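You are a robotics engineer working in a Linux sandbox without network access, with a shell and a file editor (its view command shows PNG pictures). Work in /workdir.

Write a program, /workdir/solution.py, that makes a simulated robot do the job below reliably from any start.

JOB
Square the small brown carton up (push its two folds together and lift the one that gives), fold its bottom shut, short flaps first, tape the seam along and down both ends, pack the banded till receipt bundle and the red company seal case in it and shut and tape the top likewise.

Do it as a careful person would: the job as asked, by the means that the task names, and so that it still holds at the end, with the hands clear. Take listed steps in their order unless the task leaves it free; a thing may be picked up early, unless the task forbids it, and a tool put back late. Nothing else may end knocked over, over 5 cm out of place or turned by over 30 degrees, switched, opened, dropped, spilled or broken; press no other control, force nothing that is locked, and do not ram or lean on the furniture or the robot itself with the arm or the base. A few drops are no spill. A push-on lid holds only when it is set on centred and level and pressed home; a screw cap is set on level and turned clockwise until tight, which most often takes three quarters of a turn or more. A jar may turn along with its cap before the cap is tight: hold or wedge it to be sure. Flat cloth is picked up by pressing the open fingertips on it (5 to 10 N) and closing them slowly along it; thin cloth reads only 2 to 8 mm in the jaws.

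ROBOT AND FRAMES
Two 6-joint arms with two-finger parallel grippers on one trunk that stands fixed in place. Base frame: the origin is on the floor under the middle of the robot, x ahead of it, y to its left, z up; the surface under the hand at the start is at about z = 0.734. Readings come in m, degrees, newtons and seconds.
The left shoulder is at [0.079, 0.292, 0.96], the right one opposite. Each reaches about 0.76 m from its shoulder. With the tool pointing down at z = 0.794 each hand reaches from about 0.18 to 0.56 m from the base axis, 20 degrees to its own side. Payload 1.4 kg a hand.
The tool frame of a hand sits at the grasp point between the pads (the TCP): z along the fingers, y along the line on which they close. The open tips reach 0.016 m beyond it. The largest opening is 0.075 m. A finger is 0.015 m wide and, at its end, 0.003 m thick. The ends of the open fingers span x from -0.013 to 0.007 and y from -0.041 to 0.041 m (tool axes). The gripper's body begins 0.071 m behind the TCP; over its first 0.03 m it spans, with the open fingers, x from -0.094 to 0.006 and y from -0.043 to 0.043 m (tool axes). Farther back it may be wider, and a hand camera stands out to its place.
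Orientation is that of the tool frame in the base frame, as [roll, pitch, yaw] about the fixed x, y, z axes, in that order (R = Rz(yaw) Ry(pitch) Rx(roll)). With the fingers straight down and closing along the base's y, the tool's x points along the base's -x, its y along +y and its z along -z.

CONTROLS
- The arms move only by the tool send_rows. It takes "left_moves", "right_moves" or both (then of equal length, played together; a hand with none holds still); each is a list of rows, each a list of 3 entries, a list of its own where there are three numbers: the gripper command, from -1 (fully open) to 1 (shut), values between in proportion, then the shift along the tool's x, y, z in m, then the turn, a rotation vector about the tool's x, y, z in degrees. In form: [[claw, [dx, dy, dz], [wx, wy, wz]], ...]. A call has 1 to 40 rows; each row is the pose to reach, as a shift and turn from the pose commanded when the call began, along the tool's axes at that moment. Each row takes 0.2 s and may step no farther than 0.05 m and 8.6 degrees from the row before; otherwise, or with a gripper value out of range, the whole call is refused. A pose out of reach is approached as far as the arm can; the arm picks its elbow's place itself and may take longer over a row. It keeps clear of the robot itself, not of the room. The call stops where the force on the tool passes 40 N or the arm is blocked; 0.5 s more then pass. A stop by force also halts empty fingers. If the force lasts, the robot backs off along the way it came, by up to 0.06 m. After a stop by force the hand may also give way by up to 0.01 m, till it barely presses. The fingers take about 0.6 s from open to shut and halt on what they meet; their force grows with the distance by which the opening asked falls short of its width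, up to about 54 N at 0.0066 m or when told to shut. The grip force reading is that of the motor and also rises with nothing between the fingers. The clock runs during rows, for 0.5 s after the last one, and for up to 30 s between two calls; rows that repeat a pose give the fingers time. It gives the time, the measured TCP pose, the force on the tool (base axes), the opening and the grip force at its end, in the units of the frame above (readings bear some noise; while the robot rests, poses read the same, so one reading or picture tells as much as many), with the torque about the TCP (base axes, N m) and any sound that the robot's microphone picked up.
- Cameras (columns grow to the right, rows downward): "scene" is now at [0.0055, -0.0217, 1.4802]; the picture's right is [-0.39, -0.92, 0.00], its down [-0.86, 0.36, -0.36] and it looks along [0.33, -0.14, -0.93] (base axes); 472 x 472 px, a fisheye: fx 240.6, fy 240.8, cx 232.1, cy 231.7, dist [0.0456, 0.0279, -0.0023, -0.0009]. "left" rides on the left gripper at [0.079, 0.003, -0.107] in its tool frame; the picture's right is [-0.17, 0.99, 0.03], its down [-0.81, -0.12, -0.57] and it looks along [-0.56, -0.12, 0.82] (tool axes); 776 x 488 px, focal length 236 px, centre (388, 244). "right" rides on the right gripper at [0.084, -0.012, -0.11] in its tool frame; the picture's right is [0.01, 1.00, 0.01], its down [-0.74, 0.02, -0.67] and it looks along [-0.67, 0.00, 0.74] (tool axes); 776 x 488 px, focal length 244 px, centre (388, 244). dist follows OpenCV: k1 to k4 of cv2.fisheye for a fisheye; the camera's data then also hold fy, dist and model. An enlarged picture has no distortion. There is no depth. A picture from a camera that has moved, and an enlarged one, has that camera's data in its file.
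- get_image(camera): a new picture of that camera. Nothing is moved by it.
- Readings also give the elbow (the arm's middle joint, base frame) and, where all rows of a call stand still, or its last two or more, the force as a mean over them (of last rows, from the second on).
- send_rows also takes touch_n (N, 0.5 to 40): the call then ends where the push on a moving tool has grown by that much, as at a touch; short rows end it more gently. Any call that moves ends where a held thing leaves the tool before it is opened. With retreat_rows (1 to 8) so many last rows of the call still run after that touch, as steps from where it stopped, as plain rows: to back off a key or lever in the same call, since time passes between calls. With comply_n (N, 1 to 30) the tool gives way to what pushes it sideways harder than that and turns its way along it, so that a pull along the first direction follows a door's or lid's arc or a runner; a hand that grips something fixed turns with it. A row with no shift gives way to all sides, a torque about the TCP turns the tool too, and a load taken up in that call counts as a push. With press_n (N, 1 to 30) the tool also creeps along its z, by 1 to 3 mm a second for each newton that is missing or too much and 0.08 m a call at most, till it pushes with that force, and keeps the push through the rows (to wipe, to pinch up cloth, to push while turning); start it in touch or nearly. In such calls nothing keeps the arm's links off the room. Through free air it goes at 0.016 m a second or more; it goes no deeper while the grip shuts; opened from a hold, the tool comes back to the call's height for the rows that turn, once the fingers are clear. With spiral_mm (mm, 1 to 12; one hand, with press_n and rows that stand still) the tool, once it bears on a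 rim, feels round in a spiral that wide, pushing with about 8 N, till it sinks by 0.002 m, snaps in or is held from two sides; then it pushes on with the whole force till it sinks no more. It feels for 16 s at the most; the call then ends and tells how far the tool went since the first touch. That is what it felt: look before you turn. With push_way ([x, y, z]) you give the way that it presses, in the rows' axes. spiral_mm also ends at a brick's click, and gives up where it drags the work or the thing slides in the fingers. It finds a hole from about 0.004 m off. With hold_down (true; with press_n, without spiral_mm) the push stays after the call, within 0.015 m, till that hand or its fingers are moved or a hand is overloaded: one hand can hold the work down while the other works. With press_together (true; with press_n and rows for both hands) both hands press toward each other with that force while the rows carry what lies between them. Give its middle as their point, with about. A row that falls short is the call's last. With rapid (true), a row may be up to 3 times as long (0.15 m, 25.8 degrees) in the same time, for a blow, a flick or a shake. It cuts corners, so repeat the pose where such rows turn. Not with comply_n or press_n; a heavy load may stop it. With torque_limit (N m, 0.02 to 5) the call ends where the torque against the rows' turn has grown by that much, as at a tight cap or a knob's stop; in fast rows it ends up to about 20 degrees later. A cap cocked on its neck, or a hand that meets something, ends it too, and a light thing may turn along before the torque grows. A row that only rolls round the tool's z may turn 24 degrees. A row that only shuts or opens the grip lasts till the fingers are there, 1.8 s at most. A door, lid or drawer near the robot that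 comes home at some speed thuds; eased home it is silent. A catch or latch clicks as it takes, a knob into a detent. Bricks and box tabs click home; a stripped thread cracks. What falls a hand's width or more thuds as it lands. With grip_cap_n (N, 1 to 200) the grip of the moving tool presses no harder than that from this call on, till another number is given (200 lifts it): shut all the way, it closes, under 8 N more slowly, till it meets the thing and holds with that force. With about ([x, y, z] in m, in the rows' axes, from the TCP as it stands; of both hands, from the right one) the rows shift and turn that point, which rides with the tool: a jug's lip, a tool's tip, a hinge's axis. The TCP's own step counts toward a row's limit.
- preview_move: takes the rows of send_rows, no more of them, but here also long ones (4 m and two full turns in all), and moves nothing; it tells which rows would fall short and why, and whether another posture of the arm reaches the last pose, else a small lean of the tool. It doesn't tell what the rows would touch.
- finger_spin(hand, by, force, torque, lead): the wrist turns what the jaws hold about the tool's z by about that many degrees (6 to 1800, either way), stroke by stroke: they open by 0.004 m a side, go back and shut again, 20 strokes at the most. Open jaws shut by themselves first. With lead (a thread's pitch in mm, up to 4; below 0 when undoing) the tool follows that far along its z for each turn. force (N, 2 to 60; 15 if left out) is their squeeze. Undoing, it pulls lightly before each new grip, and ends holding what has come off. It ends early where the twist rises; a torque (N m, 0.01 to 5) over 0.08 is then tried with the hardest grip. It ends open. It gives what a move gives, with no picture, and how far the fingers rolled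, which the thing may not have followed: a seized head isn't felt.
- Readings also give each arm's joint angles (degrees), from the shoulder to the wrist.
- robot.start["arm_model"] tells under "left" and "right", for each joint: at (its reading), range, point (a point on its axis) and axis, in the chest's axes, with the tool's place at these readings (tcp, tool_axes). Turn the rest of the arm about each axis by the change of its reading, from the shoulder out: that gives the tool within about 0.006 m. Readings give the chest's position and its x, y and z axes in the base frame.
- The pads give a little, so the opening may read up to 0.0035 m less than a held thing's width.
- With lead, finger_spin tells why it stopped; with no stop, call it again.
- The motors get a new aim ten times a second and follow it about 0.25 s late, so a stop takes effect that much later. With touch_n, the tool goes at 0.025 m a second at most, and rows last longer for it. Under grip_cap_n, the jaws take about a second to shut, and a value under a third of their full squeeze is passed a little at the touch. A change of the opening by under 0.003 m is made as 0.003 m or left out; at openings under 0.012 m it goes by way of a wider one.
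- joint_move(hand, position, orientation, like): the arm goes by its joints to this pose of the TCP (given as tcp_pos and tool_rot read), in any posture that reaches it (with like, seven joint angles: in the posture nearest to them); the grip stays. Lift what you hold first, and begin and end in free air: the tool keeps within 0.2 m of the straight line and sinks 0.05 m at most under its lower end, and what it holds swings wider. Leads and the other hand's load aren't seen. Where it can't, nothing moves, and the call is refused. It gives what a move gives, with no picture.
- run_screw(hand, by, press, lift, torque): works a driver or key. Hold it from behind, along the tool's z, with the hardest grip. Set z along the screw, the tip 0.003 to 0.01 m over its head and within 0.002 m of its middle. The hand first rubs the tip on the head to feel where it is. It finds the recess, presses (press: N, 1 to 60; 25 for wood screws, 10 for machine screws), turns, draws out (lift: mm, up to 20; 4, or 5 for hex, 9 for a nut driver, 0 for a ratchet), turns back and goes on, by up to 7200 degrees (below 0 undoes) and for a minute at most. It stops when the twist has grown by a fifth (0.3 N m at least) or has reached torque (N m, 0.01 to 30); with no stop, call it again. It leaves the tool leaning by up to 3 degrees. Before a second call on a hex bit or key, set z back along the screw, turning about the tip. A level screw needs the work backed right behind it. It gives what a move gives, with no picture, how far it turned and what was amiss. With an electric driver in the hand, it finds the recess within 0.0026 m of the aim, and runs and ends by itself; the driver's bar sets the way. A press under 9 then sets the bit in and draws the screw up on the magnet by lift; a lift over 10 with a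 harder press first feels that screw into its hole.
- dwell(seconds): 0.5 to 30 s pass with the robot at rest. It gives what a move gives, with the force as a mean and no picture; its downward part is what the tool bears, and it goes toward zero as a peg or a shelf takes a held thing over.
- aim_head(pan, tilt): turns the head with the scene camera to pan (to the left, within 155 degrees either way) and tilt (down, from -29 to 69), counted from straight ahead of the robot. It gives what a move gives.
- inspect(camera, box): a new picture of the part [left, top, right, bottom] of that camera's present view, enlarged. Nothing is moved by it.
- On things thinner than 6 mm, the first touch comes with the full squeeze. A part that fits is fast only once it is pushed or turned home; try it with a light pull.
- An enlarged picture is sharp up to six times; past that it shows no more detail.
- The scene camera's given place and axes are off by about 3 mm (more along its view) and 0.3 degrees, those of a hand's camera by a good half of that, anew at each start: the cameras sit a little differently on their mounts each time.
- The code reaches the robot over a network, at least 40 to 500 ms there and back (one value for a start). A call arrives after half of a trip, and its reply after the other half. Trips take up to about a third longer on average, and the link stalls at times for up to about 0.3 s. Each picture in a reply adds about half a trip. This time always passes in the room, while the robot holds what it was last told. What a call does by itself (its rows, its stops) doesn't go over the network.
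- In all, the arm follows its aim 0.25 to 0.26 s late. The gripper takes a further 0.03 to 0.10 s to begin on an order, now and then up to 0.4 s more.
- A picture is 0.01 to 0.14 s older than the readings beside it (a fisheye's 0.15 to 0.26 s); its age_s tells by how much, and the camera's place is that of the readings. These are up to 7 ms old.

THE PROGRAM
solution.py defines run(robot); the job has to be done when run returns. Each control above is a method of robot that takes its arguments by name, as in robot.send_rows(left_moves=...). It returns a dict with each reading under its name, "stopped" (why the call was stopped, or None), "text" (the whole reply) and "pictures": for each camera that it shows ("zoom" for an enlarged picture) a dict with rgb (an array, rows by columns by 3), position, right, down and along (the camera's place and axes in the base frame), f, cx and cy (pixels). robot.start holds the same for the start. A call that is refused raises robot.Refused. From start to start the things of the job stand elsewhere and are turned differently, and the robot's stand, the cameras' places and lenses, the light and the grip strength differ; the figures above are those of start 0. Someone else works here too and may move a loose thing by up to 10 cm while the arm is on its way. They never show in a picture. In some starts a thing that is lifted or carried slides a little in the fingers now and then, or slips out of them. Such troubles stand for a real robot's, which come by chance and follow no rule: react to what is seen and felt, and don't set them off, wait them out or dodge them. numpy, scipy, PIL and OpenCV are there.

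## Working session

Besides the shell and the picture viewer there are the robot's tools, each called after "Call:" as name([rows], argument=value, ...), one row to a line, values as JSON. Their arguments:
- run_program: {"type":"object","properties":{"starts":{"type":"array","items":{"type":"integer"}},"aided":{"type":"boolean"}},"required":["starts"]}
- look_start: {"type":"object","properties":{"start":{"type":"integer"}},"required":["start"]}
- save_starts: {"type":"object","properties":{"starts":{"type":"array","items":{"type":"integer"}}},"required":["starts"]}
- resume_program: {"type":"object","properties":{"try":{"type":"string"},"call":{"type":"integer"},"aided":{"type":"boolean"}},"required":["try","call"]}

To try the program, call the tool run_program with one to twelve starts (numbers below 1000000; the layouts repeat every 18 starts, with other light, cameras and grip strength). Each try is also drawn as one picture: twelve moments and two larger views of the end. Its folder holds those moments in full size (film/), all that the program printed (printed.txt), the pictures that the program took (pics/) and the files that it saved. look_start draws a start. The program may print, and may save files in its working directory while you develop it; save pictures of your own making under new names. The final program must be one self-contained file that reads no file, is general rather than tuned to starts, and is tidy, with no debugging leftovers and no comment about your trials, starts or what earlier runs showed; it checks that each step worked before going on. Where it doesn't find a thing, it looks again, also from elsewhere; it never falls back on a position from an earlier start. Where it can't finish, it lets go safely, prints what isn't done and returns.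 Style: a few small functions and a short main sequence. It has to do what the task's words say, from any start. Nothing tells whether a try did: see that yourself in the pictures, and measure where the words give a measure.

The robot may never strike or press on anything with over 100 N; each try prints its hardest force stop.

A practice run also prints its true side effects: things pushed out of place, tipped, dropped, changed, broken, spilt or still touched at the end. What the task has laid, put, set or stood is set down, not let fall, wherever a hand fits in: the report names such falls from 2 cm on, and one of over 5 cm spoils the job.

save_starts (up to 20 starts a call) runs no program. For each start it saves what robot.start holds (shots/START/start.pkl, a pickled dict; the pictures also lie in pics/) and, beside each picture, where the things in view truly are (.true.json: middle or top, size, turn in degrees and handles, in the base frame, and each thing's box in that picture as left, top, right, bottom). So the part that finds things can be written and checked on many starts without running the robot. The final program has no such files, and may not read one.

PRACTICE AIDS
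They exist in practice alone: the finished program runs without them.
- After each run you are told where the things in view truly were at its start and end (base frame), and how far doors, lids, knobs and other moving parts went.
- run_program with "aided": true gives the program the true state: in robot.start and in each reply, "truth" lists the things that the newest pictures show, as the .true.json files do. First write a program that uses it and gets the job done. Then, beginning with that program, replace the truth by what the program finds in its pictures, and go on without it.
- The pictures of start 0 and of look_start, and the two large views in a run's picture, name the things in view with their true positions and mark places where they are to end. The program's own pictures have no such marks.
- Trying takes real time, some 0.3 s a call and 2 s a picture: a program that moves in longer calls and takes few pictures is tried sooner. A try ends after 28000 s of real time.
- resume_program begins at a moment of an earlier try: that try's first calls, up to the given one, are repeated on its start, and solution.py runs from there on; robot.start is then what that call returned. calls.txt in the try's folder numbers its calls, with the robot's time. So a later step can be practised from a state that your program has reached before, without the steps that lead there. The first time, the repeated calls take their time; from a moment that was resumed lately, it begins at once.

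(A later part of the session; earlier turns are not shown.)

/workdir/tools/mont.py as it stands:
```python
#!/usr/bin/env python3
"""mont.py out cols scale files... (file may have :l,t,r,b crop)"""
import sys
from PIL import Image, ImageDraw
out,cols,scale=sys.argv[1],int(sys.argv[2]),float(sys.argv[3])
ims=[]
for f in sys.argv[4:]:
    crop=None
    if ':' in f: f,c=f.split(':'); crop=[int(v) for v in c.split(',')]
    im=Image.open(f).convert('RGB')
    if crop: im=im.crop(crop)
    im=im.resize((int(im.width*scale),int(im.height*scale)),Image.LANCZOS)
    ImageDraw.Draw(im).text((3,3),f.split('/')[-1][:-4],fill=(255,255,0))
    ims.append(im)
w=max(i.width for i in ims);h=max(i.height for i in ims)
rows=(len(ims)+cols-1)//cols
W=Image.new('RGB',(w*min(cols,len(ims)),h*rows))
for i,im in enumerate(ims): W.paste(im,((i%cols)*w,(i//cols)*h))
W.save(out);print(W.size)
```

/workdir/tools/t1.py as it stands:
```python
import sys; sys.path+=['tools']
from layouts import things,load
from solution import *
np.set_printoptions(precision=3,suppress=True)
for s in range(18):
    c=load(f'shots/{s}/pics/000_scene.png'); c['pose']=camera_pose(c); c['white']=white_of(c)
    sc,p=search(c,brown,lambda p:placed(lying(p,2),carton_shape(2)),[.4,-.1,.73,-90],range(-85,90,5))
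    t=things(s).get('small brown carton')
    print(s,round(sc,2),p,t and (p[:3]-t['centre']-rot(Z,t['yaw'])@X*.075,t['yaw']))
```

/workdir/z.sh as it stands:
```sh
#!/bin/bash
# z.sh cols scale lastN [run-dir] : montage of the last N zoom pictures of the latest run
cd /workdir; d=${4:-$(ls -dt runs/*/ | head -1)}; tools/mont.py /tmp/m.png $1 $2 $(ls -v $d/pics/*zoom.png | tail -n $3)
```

```bash
cd /workdir && cat dev/moves.py
```

```text
# ---------------------------------------------------------------- moves on the carton

PITCHES = (20, 30, 40, 50, 60)


def hovering(way, height):
    return [above(way[0], height), *way, above(way[-1], height)]


def slide(job, carton, place):
    """Drags, under the fingertips, that end of the flat carton which is the farther from its place."""
    ends = ([at(ground(state), [along, 0, 2 * CARD]) for state in (carton, place)] for along in (0.12, -0.12))
    start, end = max(ends, key=lambda pair: np.linalg.norm(pair[1] - pair[0]))
    away, push = unit((start - BASE['right']) * [1, 1, 0]), 2.5 * unit(end - start) - 5 * Z
    before, first, last, after = easiest('right', (hovering([hand(start, away, pitch), hand(end, away, pitch)], 0.08)
                                                   for pitch in (0, 10, 20)))
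    job.jaws['right'] = 0.01
    job.approach(carton, right=before)
    job.move(right=[first, loaded('right', first, -5 * Z), loaded('right', last, push), last, after], speed=0.07)


def at_fold(side, carton, pitch, skew=0, force=0, weight=0, out=0, up=0):
    """The fingertips against the fold on their own side of the lying carton."""
    G, diagonal = ground(carton), X * LONG + rot(Y, -skew) @ X * SHORT
    fold, push = X * (skew / 2400 - (LONG + SHORT) / 2), unit(diagonal) * force
    out += 0.006 * np.sin(np.radians(pitch))
    if side == 'left':
        T, push = hand(fold + [-out - 0.002, 0, 0.003 + up], Y, pitch, -np.interp(skew, [30, 110], [35, 52])), push * X
    else:
        T, push = hand(fold + diagonal + [out + 0.0035, 0, 0.005 + up], Y, pitch, 52), -push
    return loaded(side, G @ T, G[:3, :3] @ push - Z * weight)


def square(job, carton):
    """Pushes the folds together and lifts the right one, past square, since the card springs back."""
    def poses(side, pitch, stations):
        return [at_fold(side, carton, pitch, *station) for station in stations]

    def hands(*stations):
        return [poses(side, pitches[side], stations) for side in SIDES]

    first, last = (0, 0, 0, 0.015, 0.08), (55, 0, 0, 0.03, 0.06)
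    pitches = {s: easiest_of(s, range(0, 31, 5), lambda p: poses(s, p, [first, (20, 16), [120], last])) for s in SIDES}
    job.jaws.update(left=0, right=0.005)
    job.approach(carton, *(way[0] for way in hands(first)))
    job.move(*hands((0, 0, 0, 0.015, 0.01)), speed=0.1)
    job.move(*hands((0, 0, 2, 0.015), (0, 0, 2), (0, 11, 2)), speed=0.04)
    for force in range(13, 23, 2):
        job.move(*hands((20, force, 1)), speed=0.04)
        if not job.tips_apart(0.352):
            break
    else:
        job.move(*hands((5, 6), [0], (0, 0, 0, 0.015)), speed=0.04)
        raise Trouble('the carton does not give')
    job.move(*hands(*((a, np.interp(a, [36, 60], [10, 6]), 1) for a in range(36, 121, 12))), speed=0.05)
    job.move(*hands((95, 2), [70], (55, 0, 0, 0.02), last), speed=0.07)


def on_flap(carton, flap, angle, pitch, along=0, reach=0.055):
    """A hand with the flap between its fingertips."""
    return hinge(carton, flap) @ pose(R=rot(X, INWARD[flap] * angle)) @ hand([along, 0, reach], X, pitch)


def stand_up(job, carton, place):
    """Takes the lying carton by its uppermost near flap and stands it up at its place."""
    def way(pitch):
        poses = [on_flap(between(carton, place, t), BACK, 18 * t - 30, pitch, reach=0.048) for t in np.linspace(0.1, 1, 7)]
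        before, first = (pose(on_flap(carton, BACK, carton.back, pitch, reach=reach)[:3, 3], poses[0][:3, :3])
                         for reach in (0.085, 0.048))
        return [above(before, 0.07), before, first, *(above(T, 0.01) for T in poses), poses[-1]]

    poses = easiest('left', map(way, PITCHES[1:]))
    job.jaws['left'] = WIDE
    job.approach(carton, left=poses[0])
    job.move(left=poses[1:3], speed=0.08)
    job.jaws['left'] = 0
    job.move(left=poses[3], speed=0.06)
    job.take(left=CARD)
    job.move(left=poses[4:], speed=0.08)
    job.grip(left=0.04)
    job.move(left=above(poses[-1], 0.08))


def true_up(job, carton, place):
    """Twists the standing carton by two flaps well past square, so that it comes back to square at its place."""
    def way(flap, along, pitch):
        return hovering([on_flap(state, flap, carton[6 + flap], pitch, along) for state in states], 0.07)

    twisted = place._replace(yaw=place.yaw - 35, skew=142)
    states = [between(*ends, t) for ends in pairwise((carton, twisted, place, twisted, place)) for t in np.linspace(0, 1, 5)]
    left = easiest('left', (way(BACK, -0.04, pitch) for pitch in PITCHES))
    right = easiest('right', (way(RIGHT, 0, pitch) for pitch in PITCHES))
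    job.jaws.update(left=0.05, right=0.05)
    job.approach(carton, left[0], right[0])
    job.move(left[1], right[1], speed=0.08)
    job.take(left=CARD, right=CARD)
    job.move(left[2:-1], right[2:-1], speed=0.08, spin=20)
    job.grip(left=0.04, right=0.04)
    job.move(left[-1], right[-1])


def crease(job, carton, place, flap):
    """Takes a flap, draws the carton to its place and leans the flap inward, which breaks its crease."""
    side, first, there = SIDES[flap % 2], carton[6 + flap], placed(carton, place)
    stations = [(carton, first, 0.125), (carton, first, 0.055), *((there, a, 0.055) for a in (first, 15, 30, 46, 33, 20)),
                (there, 20, 0.11), (there, 0, 0.125)]
    way = easiest(side, ([on_flap(state, flap, angle, pitch, -0.02, reach) for state, angle, reach in stations]
                         for pitch in PITCHES))
    job.jaws[side] = 0.05
    job.approach(carton, **{side: way[0]})
    job.move(**{side: way[1]}, speed=0.08)
    job.take(**{side: CARD})
    job.move(**{side: way[2:-2]}, speed=0.08, spin=20)
    job.grip(**{side: 0.035})
    job.move(**{side: way[-2:]})


def against_flap(side, carton, flap, angle, force=0, up=0):
    """The shut fingertips on the outer face of a flap. Deep in the carton the hand has to be nearly upright."""
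    H, R = hinge(carton, flap), rot(X, INWARD[flap] * angle)
    inward, reach = -INWARD[flap] * R[:, 1], np.interp(angle, [50, 150], [0.06, 0.035])
    point = R[:, 2] * reach - inward * 0.003 + [-0.022, 0, up]
    lean = INWARD[flap] * np.interp(angle, [20, 90, 160], [-45, -25, -4])
    T, = easiest(side, ([H @ hand(point, X, pitch, lean)] for pitch in range(6, 7 if angle > 100 else 61, 4)))
    return loaded(side, T, H[:3, :3] @ inward * force)


def fold(job, carton, flaps, angle):
    """Pushes two facing flaps in at once, so that the two pushes cancel."""
    def hands(*how):
        return [against_flap(side, carton, flap, *how) for side, flap in zip(SIDES, flaps)]

    job.jaws.update(left=0, right=0)
    job.approach(carton, *hands(-10, 0, 0.07))
    job.move(*zip(hands(-10), hands(15)), speed=0.1)
    job.move(*zip(*(hands(a, np.interp(a, [30, 130, 165], [3, 5, 8])) for a in np.linspace(30, angle, 9))), speed=0.05)
    note('tips', job, hands(angle), carton)
    job.move(*zip(*(hands(a) for a in np.linspace(angle, 30, 6)), hands(10, 0, 0.07)), speed=0.1)


def at_corner(side, carton, pitch, force=0, out=0, up=0):
    """An open hand with the pad of its lower finger on the carton's end, near an upper corner."""
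    M, sign = middle(carton), -1 if side == 'left' else 1
    R, pad = rot(Z, carton.yaw) @ rot(X, pitch) @ hand(0, Y, 0, sign * 33)[:3, :3], np.array([0, -sign * WIDE / 2, TIP])
    T = pose(at(M, [sign * (0.107 + out), -0.055, 0.033]) + Z * up - R @ pad, R)
    return loaded(side, T, (0.12 * Z - sign * M[:3, 0]) * force, pad)


def lay_down(job, carton, place):
    """Takes the standing carton between two pads and lays it over, away from the robot."""
    def poses(side, pitch, stations):
        return [at_corner(side, between(carton, place, min(1, 1.3 * t))._replace(tip=-90 * t), pitch, *how)
                for t, *how in stations]

    def hands(*stations):
        return [poses(side, pitches[side], stations) for side in SIDES]

    first, last = (0, 0, 0.02, 0.05), (1, 0, 0.03, 0.05)
    pitches = {side: easiest_of(side, (20, 30, 40), lambda p: poses(side, p, [first, [0.6], [1], last])) for side in SIDES}
    job.jaws.update(left=WIDE, right=WIDE)
    job.approach(carton, *(way[0] for way in hands(first)))
    job.move(*hands((0, 0, 0.02), [0], (0, 4)), speed=0.05)
    job.move(*hands(*((t, 4, 0, 0.012 * (t < 0.8)) for t in np.linspace(0, 1, 10))), speed=0.05)
    job.move(*hands([1], (1, 0, 0.025), last), speed=0.07)


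# ---------------------------------------------------------------- moves with the gun and the goods

HANDLE, GUN_WEIGHT, GUN_MIDDLE = 0.022, 3.7, np.array([0.02, 0, 0.025])
BRACKET = np.array([0.07, 0, -0.118])
WORK_GRIP = pose([-0.05, -0.018, 0.028], axes(rot(Y, -25) @ -Z, X))
CARRY_GRIP = WORK_GRIP @ pose(R=rot(Z, 180))


def with_gun(G, grip, push=(0, 0, 0)):
    """The pose to ask for, so that the gun hangs at G and its roller pushes with that force."""
    T = loaded('right', G @ grip, Z * GUN_WEIGHT, at(inv(grip), GUN_MIDDLE))
    return loaded('right', T, push, at(inv(grip), ROLLER))


def lift_gun(job, gun, grip):
    job.jaws['right'] = 0.06
    job.approach(gun, right=above(ground(gun) @ grip, 0.08))
    job.move(right=ground(gun) @ grip, speed=0.08)
    job.take(right=HANDLE)
    job.move(right=[with_gun(above(ground(gun), height), grip) for height in (0, 0.04)], speed=0.06)


def set_gun(job, gun, grip):
    job.swing(right=with_gun(above(ground(gun), 0.04), grip))
    job.move(right=[with_gun(ground(gun), grip), ground(gun) @ grip], speed=0.05)
    job.grip(right=0.06)
    job.move(right=above(ground(gun) @ grip, 0.08))


def on_seam(carton, along, up, slope, push=(0, 0, 0), grip=WORK_GRIP):
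    """The gun with its roller in the plane of the seam, its handle rising by the slope."""
    M = middle(carton)
    G = M @ pose([along, 0, TOP + up], axes(-Y, rot(Y, slope) @ X)) @ pose(-ROLLER)
    return with_gun(G, grip, M[:3, :3] @ push)


def tape(job, carton):
    """Rolls tape up one end, along the seam and down the other end, and cuts it; the left hand holds the flaps down."""
    def roll(*stations, push=(0, 0, 0), speed=0.03):
        job.move(right=[on_seam(carton, *station, push) for station in stations], speed=speed)

    holds = ([hand([-0.06, 0, TOP], X, pitch), hand([-0.05, 0.058, TOP], X, pitch, -35)] for pitch in PITCHES[1:])
    before, across, beside, after = easiest('left', (hovering(middle(carton) @ pair, 0.09) for pair in holds))
    job.jaws['left'] = WIDE
    ready = on_seam(carton, 0.15, 0.02, 75)
    aside = tool('right', joints('right', ready)[0] - [30, 0, 0, 0, 0, 0])
    job.swing(right=aside)
    job.approach(carton, before, ready)
    job.move(left=[across, loaded('left', across, -16 * Z)], speed=0.05)
    roll((0.145, -0.052, 92), (0.119, -0.052, 92), speed=0.06)
    roll((0.119, -0.052, 92), (0.119, -0.014, 92), push=-4.5 * X)
    roll((0.122, -0.01, 92), (0.122, 0.016, 92), (0.105, 0.016, 90), speed=0.06)
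    roll((0.105, 0.01, 90), (0.06, 0.01, 88), push=-5 * Z)
    job.move(left=above(across, 0.02))
    job.jaws['left'] = 0
    job.move(left=[above(beside, 0.03), beside, loaded('left', beside, -16 * Z)], speed=0.06)
    roll((0, 0.01, 75), (-0.1, 0.01, 50), push=-5 * Z)
    roll((-0.105, 0.016, 48), (-0.128, 0.016, 45), (-0.128, -0.01, 42), (-0.119, -0.01, 42), speed=0.06)
    roll((-0.119, -0.01, 42), (-0.119, -0.06, 42), push=4.5 * X)
    roll((-0.119, -0.057, 50), (-0.119, -0.057, 60), push=3 * X)
    roll((-0.135, -0.05, 60), (-0.135, 0.04, 60), (0.15, 0.04, 75), speed=0.1)
    job.move(left=[beside, after])
    job.swing(right=aside)


def pack(job, item, carton, floor):
    """Sets a thing into the carton, across its middle. It is held near one end, so that the hand fits in."""
    depth = 0.016

    def grip(turn, pitch, lean):
        sink = depth + item.width / 4 * np.tan(np.radians(abs(lean)))
        return ground(item) @ pose(R=rot(Z, turn)) @ hand([-0.028, 0, item.height - sink], X, pitch, lean)

    def inside(lean):
        lying = pose(Z * (floor + item.height / 2 + item.width / 2 * np.sin(np.radians(lean))), rot(Y, -lean))
        T = lying @ hand([0, -0.031, item.height / 2 - depth], Y, -10)
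        return ground(carton) @ above(T, max(0, 0.183 - at(T, BRACKET)[2]))

    tilts = sorted(product((-10, 0, 10, 20, 30), range(-24, 25, 8)), key=lambda t: t[0] + 2 * abs(t[1]))
    picks = (grip(turn, *tilt) for tilt in tilts for turn in (0, 180))
    hover, pick, lifted = easiest('left', ([above(T, 0.1), T, backed(T, 0.2)] for T in picks))
    over, place = easiest('left', ([backed(T, 0.2), T] for T in map(inside, range(0, 29, 4))))
    job.jaws['left'] = min(WIDE, item.width + 0.028)
    job.approach(item, left=hover)
    job.move(left=pick, speed=0.06)
    job.take(left=item.width)
    job.move(left=lifted, speed=0.1)
    job.swing(left=over)
    job.check_hold(left=item.width)
    job.move(left=place, speed=0.06)
    job.grip(left=item.width + 0.012)
    job.move(left=over, speed=0.1)
```

```bash
cd /workdir && cat dev/plan.py dev/job.py dev/dbg3.py dev/t1.py
```

```text
# ---------------------------------------------------------------- places

def patch(start, end, half_width):
    return np.array(list(product(np.linspace(start, end, 11), np.linspace(-half_width, half_width, 7), [0])))


FLAT_ROOM, LYING_ROOM = patch(-0.18, 0.18, 0.125), patch(-0.21, 0.3, 0.125)
STANDING_ROOM, GUN_ROOM = patch(-0.107, 0.107, 0.077), patch(-0.15, 0.15, 0.06)


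class Rehearsal:
    """Stands in for the robot and notes how near their limits the moves would take the arms."""

    def __init__(self, floor):
        self.floor, self.ease, self.jaws = floor, np.inf, {}

    def move(self, left=None, right=None, **pace):
        for side, way in zip(SIDES, (left, right)):
            if way is not None:
                self.ease = min(self.ease, ease(side, np.reshape(way, (-1, 4, 4))))
        if self.ease <= self.floor:
            raise Trouble('a place is out of reach')

    def approach(self, thing, left=None, right=None):
        self.move(left, right)

    swing = move

    def __getattr__(self, name):
        return lambda *args, **kwargs: None


def distances(mask):
    """For each cell, how deep it lies in the mask; below 0 outside."""
    inner, outer = (cv2.distanceTransform(np.uint8(m), cv2.DIST_L2, 5) for m in (mask, ~mask))
    return (inner - outer) * CELL


def room_of(thing, room):
    return silhouette(GRID.shape, [cells(at(ground(thing), room))]) > 0


def best_place(wish, turns, room, top, taken, moves):
    """The place nearest to the wish with room around it and the moves well within reach, else the best one."""
    clear, inside, best = distances(~taken), distances(top > 0), (-30, wish)
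    steps = np.arange(-0.24, 0.25, 0.02)
    for dx, dy, turn in sorted(product(steps, steps, turns), key=lambda d: np.linalg.norm(np.divide(d, [1, 1, 300]))):
        place = wish._replace(x=wish.x + dx, y=wish.y + dy, yaw=wish.yaw + turn)
        whole, core = cells(at(ground(place), [[room], [room * 0.45]]))
        space = 400 * min(sample(clear, whole).min(), sample(inside, core).min())
        if space > best[0] + 1 and best[0] < 8:
            rehearsal = Rehearsal(best[0] + 1)
            try:
                moves(rehearsal, place)
                best = min(space, rehearsal.ease), place
            except Trouble:
                pass
    note('place', best)
    return best[1]


def work_standing(job, place):
    upright = place._replace(under=90)
    pack(job, Item(0.4, 0.2, place.z, 0, 0.1, 0.05, 0.04), upright, 0.01)
    for carton in (place, upright):
        tape(job, carton)
        for flap in range(4):
            crease(job, carton, place, flap)
        fold(job, carton, (LEFT, RIGHT), 165)
        fold(job, carton, (BACK, FRONT), 90)
    true_up(job, place._replace(skew=60), place)


def work_lying(job, place, standing):
    stand_up(job, place._replace(skew=60), standing)
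    square(job, place)
    lay_down(job, standing, place._replace(skew=90))


def work_gun(job, place):
    for grip in (WORK_GRIP, CARRY_GRIP):
        lift_gun(job, place, grip)


def plan(picture, carton, gun):
    """Where the carton is to stand and to lie, and where the gun is to wait."""
    top, bare = table_top(picture, carton.z)
    loose = cv2.dilate(silhouette(top.shape, shadows(picture, carton) + shadows(picture, gun)) | room_of(gun, GUN_ROOM), np.ones((15, 15)))
    taken = cv2.morphologyEx(np.uint8(top > bare + loose), cv2.MORPH_OPEN, np.ones((7, 7))) > 0
    standing = best_place(Carton(0.44, -0.1, carton.z, -45, 0, 90), (-5, 0, 5), STANDING_ROOM, top,
                          taken | room_of(gun, GUN_ROOM), work_standing)
    lying = best_place(Carton(*standing[:3], -100), range(-30, 31, 10), LYING_ROOM, top, taken,
                       lambda job, place: work_lying(job, place, standing))
    taken |= room_of(carton, FLAT_ROOM) | room_of(lying, LYING_ROOM) | room_of(standing, FLAT_ROOM)
    return standing, lying, best_place(Gun(0.42, -0.56, gun.z, 40), range(-30, 31, 10), GUN_ROOM, top, taken, work_gun)

# ---------------------------------------------------------------- the job

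class Job(Rig):
    """The arms, the cameras and what is known of the things."""

    def __init__(self, robot):
        super().__init__(robot)
        self.eye = Eye(self)
        self.carton = self.standing = self.lying = self.gun = self.gun_home = self.gun_stand = None

    def approach(self, thing, left=None, right=None):
        self.swing(left, right)

    def attempt(self, moves, *args):
        """Makes the moves and clears the view. Tells whether they went through."""
        try:
            moves(self, *args)
            self.park()
            return True
        except Trouble as trouble:
            print(f'{moves.__name__}: {trouble}')
            self.let_go()
            return False

    def let_go(self):
        self.grip(**{s: min(WIDE, self.opening(s) + 0.012) for s in SIDES})
        self.move(*(easiest(s, [[backed(self.goal[s], d)] for d in (0.06, 0.03, 0)]) for s in SIDES))
        self.swing(*(tool(s, joints(s, self.goal[s])[0] - [0, 20, 0, 0, 0, 0]) for s in SIDES))
        self.park()

    def see_carton(self, *guesses):
        self.carton = self.eye.find(brown, [self.carton, *guesses], range(-45, 46, 5), 0.2)
        return self.carton

    def see_gun(self, *guesses):
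        self.gun = self.eye.find(fiery, [self.gun, *guesses], range(-180, 180, 6), 0.2)
        return self.gun


def tries(count):
    yield from range(count)
    raise Trouble(f'{count} tries have failed')


def is_at(thing, place, distance, turn):
    return np.all(np.less(gap(ground(thing), ground(place)), (distance, turn)))


def survey(job):
    """Finds the carton and the gun, sets the arms right by pictures of the carton, and plans the places."""
    job.park()
    overview = job.eye.picture()
    carton = search(overview, brown, Carton(0.4, -0.1, job.level, -90), range(-85, 90, 5), 1)
    pictures = [job.eye.zoom(carton)]
    for side in SIDES:
        for T in job.eye.outlooks(side, carton):
            job.swing(**{side: T})
            pictures.append(job.eye.picture(side))
        job.park(side)
    job.carton, share = job.eye.calibrate(pictures, carton)
    note('survey', job, overview, pictures, share)
    overview = job.eye.picture()
    job.gun = search(overview, fiery, Gun(0.45, -0.55, job.carton.z, 0), range(-180, 180, 6), 0.3)
    job.gun_home = job.see_gun()
    job.standing, job.lying, job.gun_stand = plan(overview, job.see_carton(), job.gun)


def carry_gun(job, place):
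    lift_gun(job, job.gun, CARRY_GRIP)
    set_gun(job, place, CARRY_GRIP)


def put_gun(job, place):
    for _ in tries(4):
        if is_at(job.see_gun(place), place, 0.02, 8):
            return
        job.attempt(carry_gun, place)


def square_up(job):
    for _ in tries(7):
        carton = job.see_carton(job.lying, job.carton._replace(skew=60))
        if carton.skew > 40:
            return
        if is_at(carton, job.lying, 0.02, 8):
            job.attempt(square, carton)
        else:
            job.attempt(slide, carton, job.lying)


def stand(job):
    for _ in tries(4):
        place = placed(job.carton, job.standing, tip=0, back=-12)
        if job.see_carton(place).tip == 0:
            return
        job.attempt(stand_up, job.carton, place)


def make_true(job):
    for _ in tries(4):
        if abs(job.see_carton(placed(job.carton, job.standing, skew=90)).skew - 90) < 4:
            return
        job.attempt(true_up, job.carton, job.standing)


def with_flaps(carton, flaps, angle):
    return carton._replace(**{carton._fields[6 + flap]: angle for flap in flaps})


def fold_flaps(job, flaps, push_to, rest):
    for flap in flaps:
        for _ in tries(3):
            if job.attempt(crease, job.see_carton(), job.standing, flap):
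                break
        job.carton = with_flaps(job.carton, [flap], 20)
    for _ in tries(4):
        carton = job.see_carton(with_flaps(job.carton, flaps, rest))
        if all(carton[6 + flap] > 0.75 * rest for flap in flaps):
            return
        job.attempt(fold, carton, flaps, push_to)


def fold_short_flaps(job):
    fold_flaps(job, (LEFT, RIGHT), 165, 90)


def fold_long_flaps(job):
    fold_flaps(job, (BACK, FRONT), 90, 46)


def use_gun(job):
    lift_gun(job, job.gun, WORK_GRIP)
    tape(job, job.carton)
    set_gun(job, job.gun_stand, WORK_GRIP)


def tape_seam(job):
    for _ in tries(2):
        job.see_gun(job.gun_stand)
        job.attempt(use_gun)
        if job.see_carton(with_flaps(job.carton, range(4), 90)).back > 80:
            return
import pickle,time,os,glob
np.set_printoptions(precision=3, suppress=True, linewidth=200)
TRUTH={}; LOG=[]; CALLS=[0]; JOB=[]
class Spy:
    def __init__(s,r): s.r=r; s.start=r.start; s.Refused=r.Refused; s.note(r.start)
    def note(s,r):
        if r.get('truth'):
            s.fresh={t['name'].replace('small brown carton','c').strip():t for t in r['truth']}; TRUTH.update(s.fresh)
        return r
    def __getattr__(s,n):
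        if n=='fresh': return {}
        def f(**k):
            CALLS[0]+=1; return s.note(getattr(s.r,n)(**k))
        return f
def errs(g,sides=SIDES):
    return ' '.join('%s e%s F%s'%(s[0],np.round((g.where(s)[:3,3]-g.goal[s][:3,3])*1000).astype(int),np.round(g.last[s+'_force']).astype(int)) for s in sides)
def short(t): return '('+' '.join('%.3f'%v if i<3 or (isinstance(t,Item) and i>3) else '%.0f'%v for i,v in enumerate(t))+')'
def brief():
    o=[]; T=JOB[0].robot.fresh
    for n,t in sorted(T.items()):
        if 'wall' in n and n!=max(k for k in T if 'wall' in k): continue
        if 'now' in t and 'flap' in n and abs(t['now'])<3: continue
        if 'now' in t: o.append('%s=%.0f' % (''.join(w[0] for w in n.split()[1:]).upper(), t['now']))
    for a,b in (('c','c back wall'),('c left wall','c right wall')):
        if a in T and b in T: o.append('%s y%s t%s'%((np.add(T[a]['centre'],T[b]['centre'])/2),T[a].get('yaw'),T[a].get('tilt'))); break
    return ' '.join(o)
NAMES={'fiery':'red tape gun','pale':'banded till receipt bundle','deep_red':'red company seal case'}
def note(kind,*a):
    if kind=='place': print(' place %.0f'%a[0][0],short(a[0][1][:4]))
    if kind=='tips' and isinstance(a[0],Job): print('   tips',*[(at(inv(middle(a[2]))@a[0].where(s),Z*TIP)*1000).round() for s in SIDES],'aim',(at(inv(middle(a[2]))@a[1][0],Z*TIP)*1000).round())
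    if kind=='survey':
        print(' survey %.2f'%a[3],short(a[0].carton[:4])); pickle.dump(dict(over=a[1],pics=a[2],truth=dict(TRUTH),wide=a[0].eye.wide,mount=a[0].eye.mount,place0=a[0].carton[:4]),open('D.pkl','wb'))
    if kind=='find':
        p,col,gs,t,sh=a; T=JOB[0].robot.fresh.get(NAMES.get(col.__name__))
        print(' #%d see %.2f'%(CALLS[0],sh),short(t),'|',brief() if col is brown else T and (T['centre'],T.get('yaw')) or '')
        LOG.append(dict(p=p,col=col.__name__,guesses=[(type(g).__name__,tuple(g)) for g in gs],thing=(type(t).__name__,tuple(t)),share=sh,truth=dict(JOB[0].robot.fresh)))
def save(job):
    S={k:(type(v).__name__,tuple(v)) for k,v in vars(job).items() if isinstance(v,tuple) and hasattr(v,'_fields')}
    pickle.dump(dict(S=S,error=job.error,eye={k:getattr(job.eye,k) for k in ('wide','mount','white','error')}),open('S%d.pkl'%CALLS[0],'wb')); print(' saved',CALLS[0],'t=%.0f'%job.last['clock'])
def begin(robot,f=None):
    robot=Spy(robot)
    if f is None:
        job=Job(robot); job.level=.733
    else:
        job=Job.__new__(Job); Rig.__init__(job,robot); D=pickle.load(open('/workdir/runs/'+f,'rb')); job.error=D['error']; job.eye=Eye.__new__(Eye); vars(job.eye).update(D['eye'],rig=job,robot=robot)
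        for k,(t,v) in D['S'].items(): setattr(job,k,globals()[t](*v))
        for s in SIDES: job.goal[s]=job.where(s)
        CALLS[0]+=int(f.split('/S')[1][:-4])
    JOB.append(job); return job
def play(job,*steps):
    try:
        for step in steps:
            print(step.__name__); step(job); save(job)
    except Trouble as t: print('TROUBLE',t)
    finally: pickle.dump(LOG,open('L.pkl','wb'))
def watch(job,label='',sides=SIDES):
    job.eye.zoom(job.carton._replace(tip=0,skew=90,under=0),job.carton); print('  ',label,errs(job,sides),'op',*['%.1f'%(job.opening(s)*1000) for s in sides],brief(),job.heard); job.heard=''
def watching(job,every=None,fast=.2):
    mv=job.move
    def move(left=None,right=None,**k):
        W=[None if w is None else np.reshape(w,(-1,4,4)) for w in (left,right)]; n=max(len(w) for w in W if w is not None); slow=k.get('speed',.15)<fast; e=every if every and slow else n
        for i in range(0,n,e):
            try: mv(*[None if w is None else w[i:i+e] for w in W],**k)
            finally:
                if slow: watch(job,sides=[s for s,w in zip(SIDES,W) if w is not None])
    job.move=move
def run(robot):
    job=begin(robot,'057_start0/S129.pkl'); CALLS[0]=141; watching(job,None,.055)
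    play(job,fold_short_flaps,fold_long_flaps,tape_seam)
```

```bash
cd /workdir && cat tools/dry.py tools/dry2.py tools/sub.py; cat runs/059_start0/printed.txt | tail -40; tail -50 runs/059_start0/calls.txt; ls runs/059_start0
```

```text
"""dry run: kinematics and clearances"""
import sys; sys.path+=['.']
import solution as S
from solution import *
class Fake:
    Refused=ValueError
    def __init__(s): s.T={k:tool(k,PARKED[k]) for k in SIDES}; s.t=0
    def rep(s,**k):
        r={'stopped':None,'text':'','clock':s.t}
        for k,T in s.T.items(): r.update({k+'_tcp_pos':T[:3,3].tolist(),k+'_tool_rot':Rotation.from_matrix(T[:3,:3]).as_euler('xyz',degrees=True).tolist(),k+'_opening':.02})
        return r
    def send_rows(s,**k):
        for h in SIDES:
            if h+'_moves' in k:
                _,d,w=k[h+'_moves'][-1]; s.T[h]=s.T[h]@pose(d,Rotation.from_rotvec(np.radians(w)).as_matrix()); n=len(k[h+'_moves'])
        s.t+=n*.2+.8; return s.rep()
    joint_move=dwell=rep
def hand_pts(side,T,op):
    P=[[x,sg*(y+op/2),z,0] for sg in (1,-1) for xs,y,z in (((.006,-.008),.002,.016),((.006,-.04),.013,-.03),((.006,-.06),.02,-.05)) for x in xs]
    P+=[[x,y,z,0] for x in (.006,-.044,-.094) for y in (-.045,0,.045) for z in (-.068,-.1)]+[[-.0445,0,z,.028] for z in (-.12,-.15,-.18)]+[[.084,0,-.122,.016],[.05,0,-.112,.008]]
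    P=np.array(P); P[:,:3]=at(T,P[:,:3]); q=joints(side,T)[0]; a=q[1]+q[2]+q[3]; R=rot(Z,q[0])@rot(Y,a); w=at(T,-HAND); j4=w-R[:,2]*WRIST; el=j4-(rot(Z,q[0])@rot(Y,q[1]+q[2]-BEND))[:,2]*FORE
    return np.vstack([P,[[*(w-R[:,0]*.06),.035],[*j4,.04],[*(j4*.7+el*.3),.045],[*(j4*.4+el*.6),.045]]])
def dist(P,pieces):
    d=9
    for p in pieces:
        if len(p)!=8: c=p.mean(0); d=min(d,(np.hypot(np.maximum(np.linalg.norm(P[:,:2]-c[:2],axis=1)-.054,0),np.maximum(abs(P[:,2]-c[2])-.025,0))-P[:,3]).min()); continue
        E=p[[4,2,1]]-p[0]; L=np.linalg.norm(E,axis=1); u=(P[:,:3]-p[0])@(E/L[:,None]).T
        d=min(d,(np.linalg.norm(u-np.clip(u,0,L),axis=1)-P[:,3]).min())
    return d
GP=np.vstack(shape(Gun(0,0,0,0))+[[[.1535,-.051,.005],[.1535,-.051,.053],[.1415,-.063,.005],[.1415,-.063,.053]]])
class Dry(Rig):
    g=None; sw=False
    def approach(s,thing,left=None,right=None): s.swing(left,right)
    def __getattr__(s,n): return lambda *a,**k:None
    def check_hold(s,**k): pass
    def pts(s):
        P={k:hand_pts(k,s.goal[k],s.jaws[k]) for k in SIDES}
        if s.g is not None: P['right']=np.vstack([P['right'],np.c_[at(s.goal['right']@inv(s.g),GP),0*GP[:,0]]])
        return P
    def row(s,side,T):
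        r=super().row(side,T); P=s.pts(); L,R=P['left'],P['right']
        v=[margin(side,T)/1000,(np.linalg.norm(L[:,None,:3]-R[None,:,:3],axis=2)-L[:,None,3]-R[None,:,3]).min(),9,9]
        if s.sw: v[2:]=dist(P[side],s.obst),(P[side][:,2]-P[side][:,3]).min()-z
        s.w=np.minimum(s.w,v); return r
    def swing(s,*a,**k): s.sw=True; super().swing(*a,**k); s.sw=False
S.loaded=lambda side,T,*a:T
z=.73
def dry(st,ly,gs):
    j=Dry(Fake()); st=Carton(*st[:2],z,st[2],0,90); ly=Carton(*ly[:2],z,ly[2]); gs=Gun(*gs[:2],z,gs[2]); up=st._replace(under=90); it=Item(.5,.12,z+.004,30,.12,.055,.042); o=[]
    def go(f,a,b,*args,park=True):
        j.w=np.full(4,9.); ex=shape(it)*(f is not pack)+(shape(gs) if f not in(lift_gun,tape,set_gun) else []); j.obst=shape(a)+ex
        try: f(j,*args)
        except Trouble as t: o.append('!!')
        j.obst=shape(b)+ex
        if park: j.park()
        o.append('%s%s'%(f.__name__,np.minimum(np.round(j.w*1000),99).astype(int).tolist()))
    go(slide,ly,ly,ly,ly); l6=ly._replace(skew=60); go(square,ly,l6,ly); s6=st._replace(skew=60); go(stand_up,l6,s6,l6,s6); go(true_up,s6,st,s6,st)
    for c in (st,up):
        if c is up: go(pack,c,c,it,c,.0075); go(pack,c,c,it._replace(height=.028,width=.034),c,.05)
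        for f in (LEFT,RIGHT): go(crease,c,c,c,f)
        go(fold,c,c,c,(LEFT,RIGHT),170); c=c._replace(left=90,right=90)
        for f in (FRONT,BACK): go(crease,c,c,c,f)
        d=c._replace(front=45,back=45); go(fold,c,d,c,(BACK,FRONT),90); e=c._replace(front=90,back=90)
        go(lift_gun,d,d,gs,WORK_GRIP,park=False); j.g=WORK_GRIP; go(tape,d,e,d,park=False); go(set_gun,e,e,gs,WORK_GRIP,park=False); j.g=None; j.park()
        if not c.under: l9=ly._replace(skew=90,under=90); go(lay_down,e,l9,e,ly._replace(skew=90)); go(stand_up,l9,up,l9,up)
    print('[margin, hand-hand, swing-things, swing-table]',' '.join(o),'t=%.0f'%j.robot.t)
if __name__=="__main__":
  for a in [((.46,-.08,-50),(.44,-.18,-110),(.46,-.6,30)),((.44,-.14,-60),(.46,-.24,-90),(.42,-.68,20))][:int(sys.argv[1])]: dry(*a)
import sys; sys.path+=['.','tools']
from dry import *
class D2(Dry):
    def move(s,*a,**k): s.n+=1; super().move(*a,**k)
    def row(s,side,T):
        r=Rig.row(s,side,T); P=s.pts(); L,R=P['left'],P['right']; d=(np.linalg.norm(L[:,None,:3]-R[None,:,:3],axis=2)-L[:,None,3]-R[None,:,3])
        s.b=min(s.b,(round(d.min()*1000),s.n,*map(int,np.unravel_index(d.argmin(),d.shape)))); s.m=min(s.m,(round(margin(side,T)),s.n,side[0])) if s.n>1 else s.m; return r
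for x,y in ((.42,-.08),(.46,-.1),(.42,-.16),(.46,-.16)):
  for yaw in (-60,-50,-40):
    o=[]
    for u in (0,90):
        j=D2(Fake()); j.n=0; j.b=j.m=(999,); j.g=WORK_GRIP; tape(j,Carton(x,y,z,yaw,0,90,under=u)); o.append((j.b,j.m))
    print(x,y,yaw,o)
import re
def put(f,text):
    """replaces top-level defs (by name) in dev/f.py with those in text"""
    p='/workdir/dev/%s.py'%f; s=open(p).read()
    for d in re.split(r'\n\n\n(?=def |class )',text.strip('\n')):
        name=re.match(r'(def|class) (\w+)',d).group(0); m=re.search(r'^'+name+r'\b.*?(?=\n\n\n|\n*\Z)',s,re.S|re.M)
        s=s[:m.start()]+d+s[m.end():] if m else s.rstrip('\n')+'\n\n\n'+d+'\n'
    open(p,'w').write(s)
def rep(f,*pairs):
    p='/workdir/dev/%s.py'%f; s=open(p).read()
    for a,b in zip(pairs[::2],pairs[1::2]):
        assert a in s,a
        s=s.replace(a,b)
    open(p,'w').write(s)
fold_short_flaps
 #142 see 0.79 (0.450 -0.101 0.733 -50 0 89 -0 1 -4 1 0) | 
 #150 see 0.80 (0.458 -0.094 0.733 -49 0 87 0 1 -5 19 0) | 
 #158 see 0.85 (0.456 -0.103 0.733 -48 0 84 -0 19 -5 19 0) | 
    l e[ 41 -45   8] F[-3  3 -2] r e[-32  34  -5] F[11 10  3] op 0.0 0.0 BBF=-8 LBF=161 RBF=160 RW=87 [ 0.457 -0.105  0.861] y-51.0 t90 
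   tips [-97. -19.   9.] [ 92. -26.   6.] aim [-97. -23.  14.]
 #165 see 0.80 (0.449 -0.102 0.733 -52 0 87 -2 89 -6 88 0) | 
 saved 165 t=360
fold_long_flaps
 #166 see 0.80 (0.449 -0.103 0.733 -52 0 87 -1 89 -6 87 0) | 
 #174 see 0.84 (0.458 -0.103 0.733 -50 0 87 -1 88 19 87 0) | 
 #182 see 0.83 (0.461 -0.105 0.733 -50 0 87 17 88 19 88 0) | 
    l e[  6 -14  27] F[ 9 -5  6] r e[18 12 21] F[-5 -2  3] op 0.0 0.0 BBF=88 FBF=81 LBF=91 RBF=90 RW=87 [ 0.461 -0.104  0.861] y-50.0 t90 
   tips [-16.  23.  55.] [-26. -20.  57.] aim [-17.  27.  53.]
 #189 see 0.93 (0.457 -0.102 0.733 -50 0 86 40 86 45 88 0) | 
 saved 189 t=434
tape_seam
 #190 see 0.66 (0.432 -0.627 0.733 19) | ([0.434, -0.63, 0.763], 19.0)
    l e[ 52 -63  78] F[ 0  0 16] op 74.6 BBF=90 FBF=90 LBF=91 RBF=90 RW=88 [ 0.46  -0.106  0.861] y-49.0 t90 
    r e[ 24 -34 -20] F[  1  -4 -10] op 21.8 BBF=90 FBF=90 LBF=91 RBF=90 RW=88 [ 0.46  -0.106  0.861] y-49.0 t90 heard: rip, rip
    r e[ 1 -1  8] F[ 8 -1  6] op 21.8 BBF=90 FBF=90 LBF=91 RBF=90 RW=88 [ 0.46  -0.106  0.861] y-49.0 t90 heard: rip, rip
    r e[-1  1  0] F[0 0 0] op 21.8 BBF=90 FBF=90 LBF=91 RBF=90 RW=88 [ 0.458 -0.104  0.861] y-49.0 t90 heard: rip, rip, rip, rip, rip, rip, ripheard: rip
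use_gun: right hand out of reach, approached as far as the arm can: row 6 (row 6: the arm would meet the other arm; short by 0.004 m and 0.0 degrees)
 #215 see 0.94 (0.462 -0.095 0.733 -46 0 87 82 86 90 90 0) | 
 saved 215 t=513
166 360.8 s inspect
167 366.9 s send_rows
168 368.9 s send_rows
169 370.9 s send_rows
170 376.5 s send_rows
171 378.2 s send_rows
172 380.5 s send_rows
173 385.8 s send_rows
174 386.2 s inspect
175 392.7 s send_rows
176 394.8 s send_rows
177 396.7 s send_rows
178 402.5 s send_rows
179 404.6 s send_rows
180 407.0 s send_rows
181 412.7 s send_rows
182 413.1 s inspect
183 419.0 s send_rows
184 421.3 s send_rows
185 424.9 s send_rows
186 425.2 s inspect
187 428.8 s send_rows
188 434.1 s send_rows
189 434.4 s inspect
190 435.3 s inspect
191 440.0 s send_rows
192 442.1 s send_rows
193 443.9 s send_rows
194 446.3 s send_rows
195 452.8 s send_rows
196 457.9 s send_rows
197 463.3 s send_rows
198 463.7 s inspect
199 467.4 s send_rows
200 471.5 s send_rows
201 471.9 s inspect
202 475.2 s send_rows
203 479.7 s send_rows
204 480.1 s inspect
205 482.6 s send_rows
206 487.5 s send_rows
207 496.5 s send_rows
208 498.7 s send_rows
209 499.9 s joint_move
210 500.2 s inspect
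211 502.1 s send_rows
212 503.8 s send_rows
213 506.7 s send_rows
214 512.7 s send_rows
215 513.0 s inspect
L.pkl
S165.pkl
S189.pkl
S215.pkl
calls.txt
film
film.png
pics
printed.txt
solution.py
```

View /workdir/start0/pics/000_scene.png

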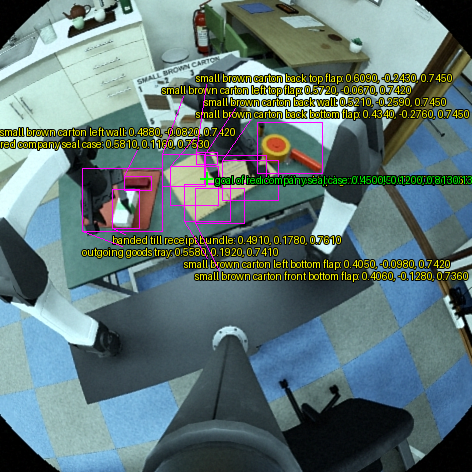

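View /workdir/runs/059_start0/film.png

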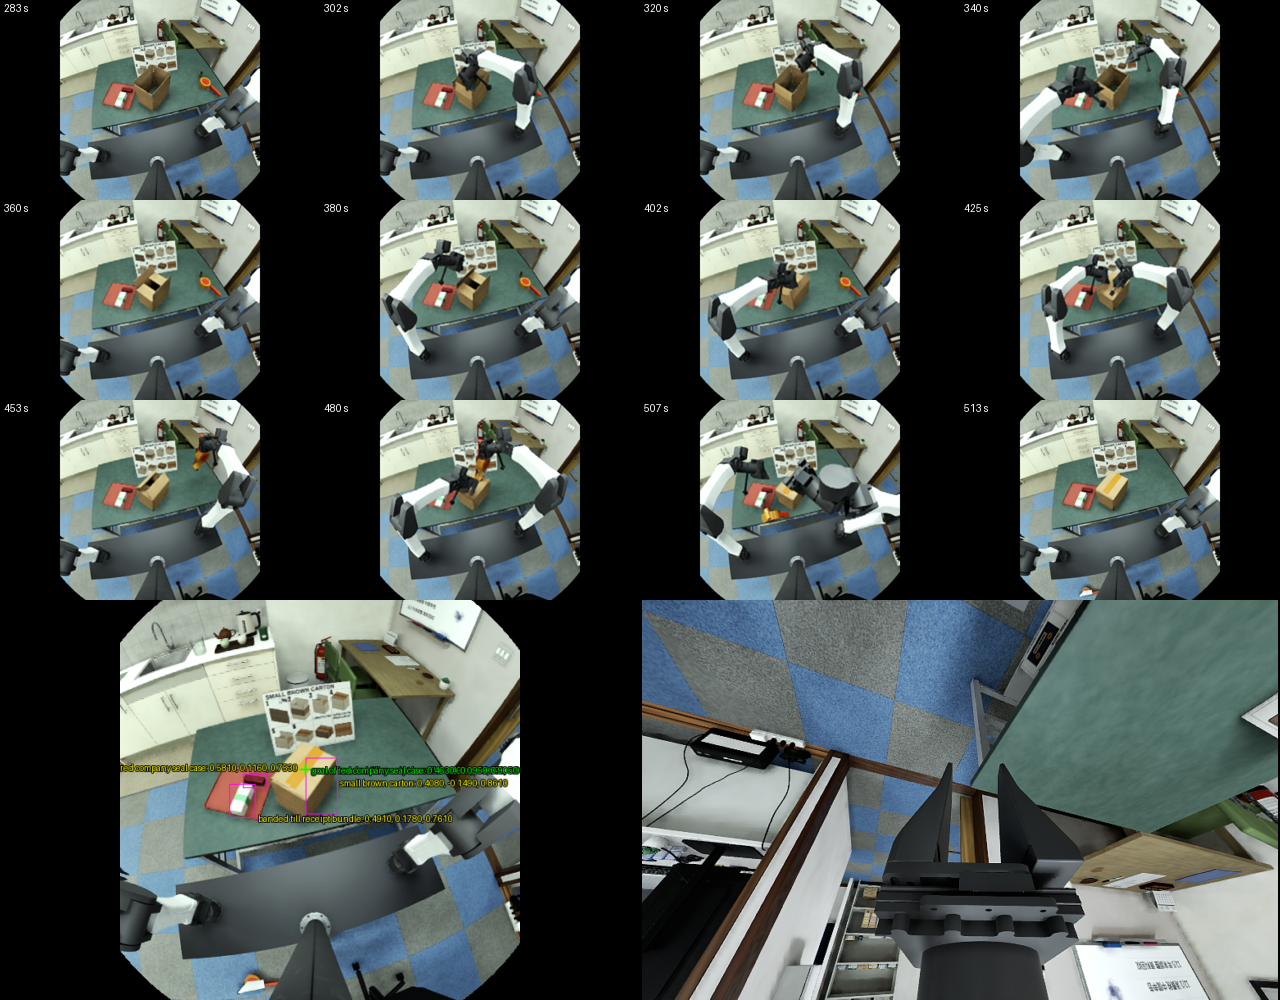

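```bash
cd /workdir && ./z.sh 3 0.6 6 runs/059_start0 && python3 tools/dry2.py
```

```text
(849, 566)
0.42 -0.08 -60 [((-25, 11, 38, 87), (11, 2, 'l')), ((-2, 11, 38, 89), (4, 12, 'r'))]
0.42 -0.08 -50 [((18, 11, 38, 87), (10, 2, 'l')), ((31, 10, 6, 95), (-2, 12, 'r'))]
0.42 -0.08 -40 [((31, 10, 6, 95), (9, 2, 'l')), ((31, 10, 6, 95), (-5, 12, 'r'))]
0.46 -0.1 -60 [((-27, 11, 38, 89), (11, 2, 'l')), ((-20, 11, 38, 89), (12, 2, 'l'))]
0.46 -0.1 -50 [((17, 11, 38, 89), (10, 2, 'l')), ((21, 11, 38, 89), (11, 2, 'l'))]
0.46 -0.1 -40 [((30, 10, 6, 95), (10, 2, 'l')), ((31, 10, 6, 95), (10, 2, 'l'))]
0.42 -0.16 -60 [((-5, 11, 38, 87), (11, 2, 'l')), ((12, 11, 38, 87), (4, 12, 'r'))]
0.42 -0.16 -50 [((30, 10, 6, 95), (10, 2, 'l')), ((30, 10, 6, 95), (-2, 12, 'r'))]
0.42 -0.16 -40 [((30, 10, 6, 95), (10, 2, 'l')), ((31, 10, 6, 95), (-5, 12, 'r'))]
0.46 -0.16 -60 [((-16, 11, 38, 87), (12, 2, 'l')), ((-9, 11, 38, 87), (12, 2, 'l'))]
0.46 -0.16 -50 [((25, 11, 38, 87), (11, 2, 'l')), ((30, 10, 6, 95), (11, 2, 'l'))]
0.46 -0.16 -40 [((30, 10, 6, 95), (7, 6, 'r')), ((30, 10, 6, 95), (10, 12, 'r'))]
```

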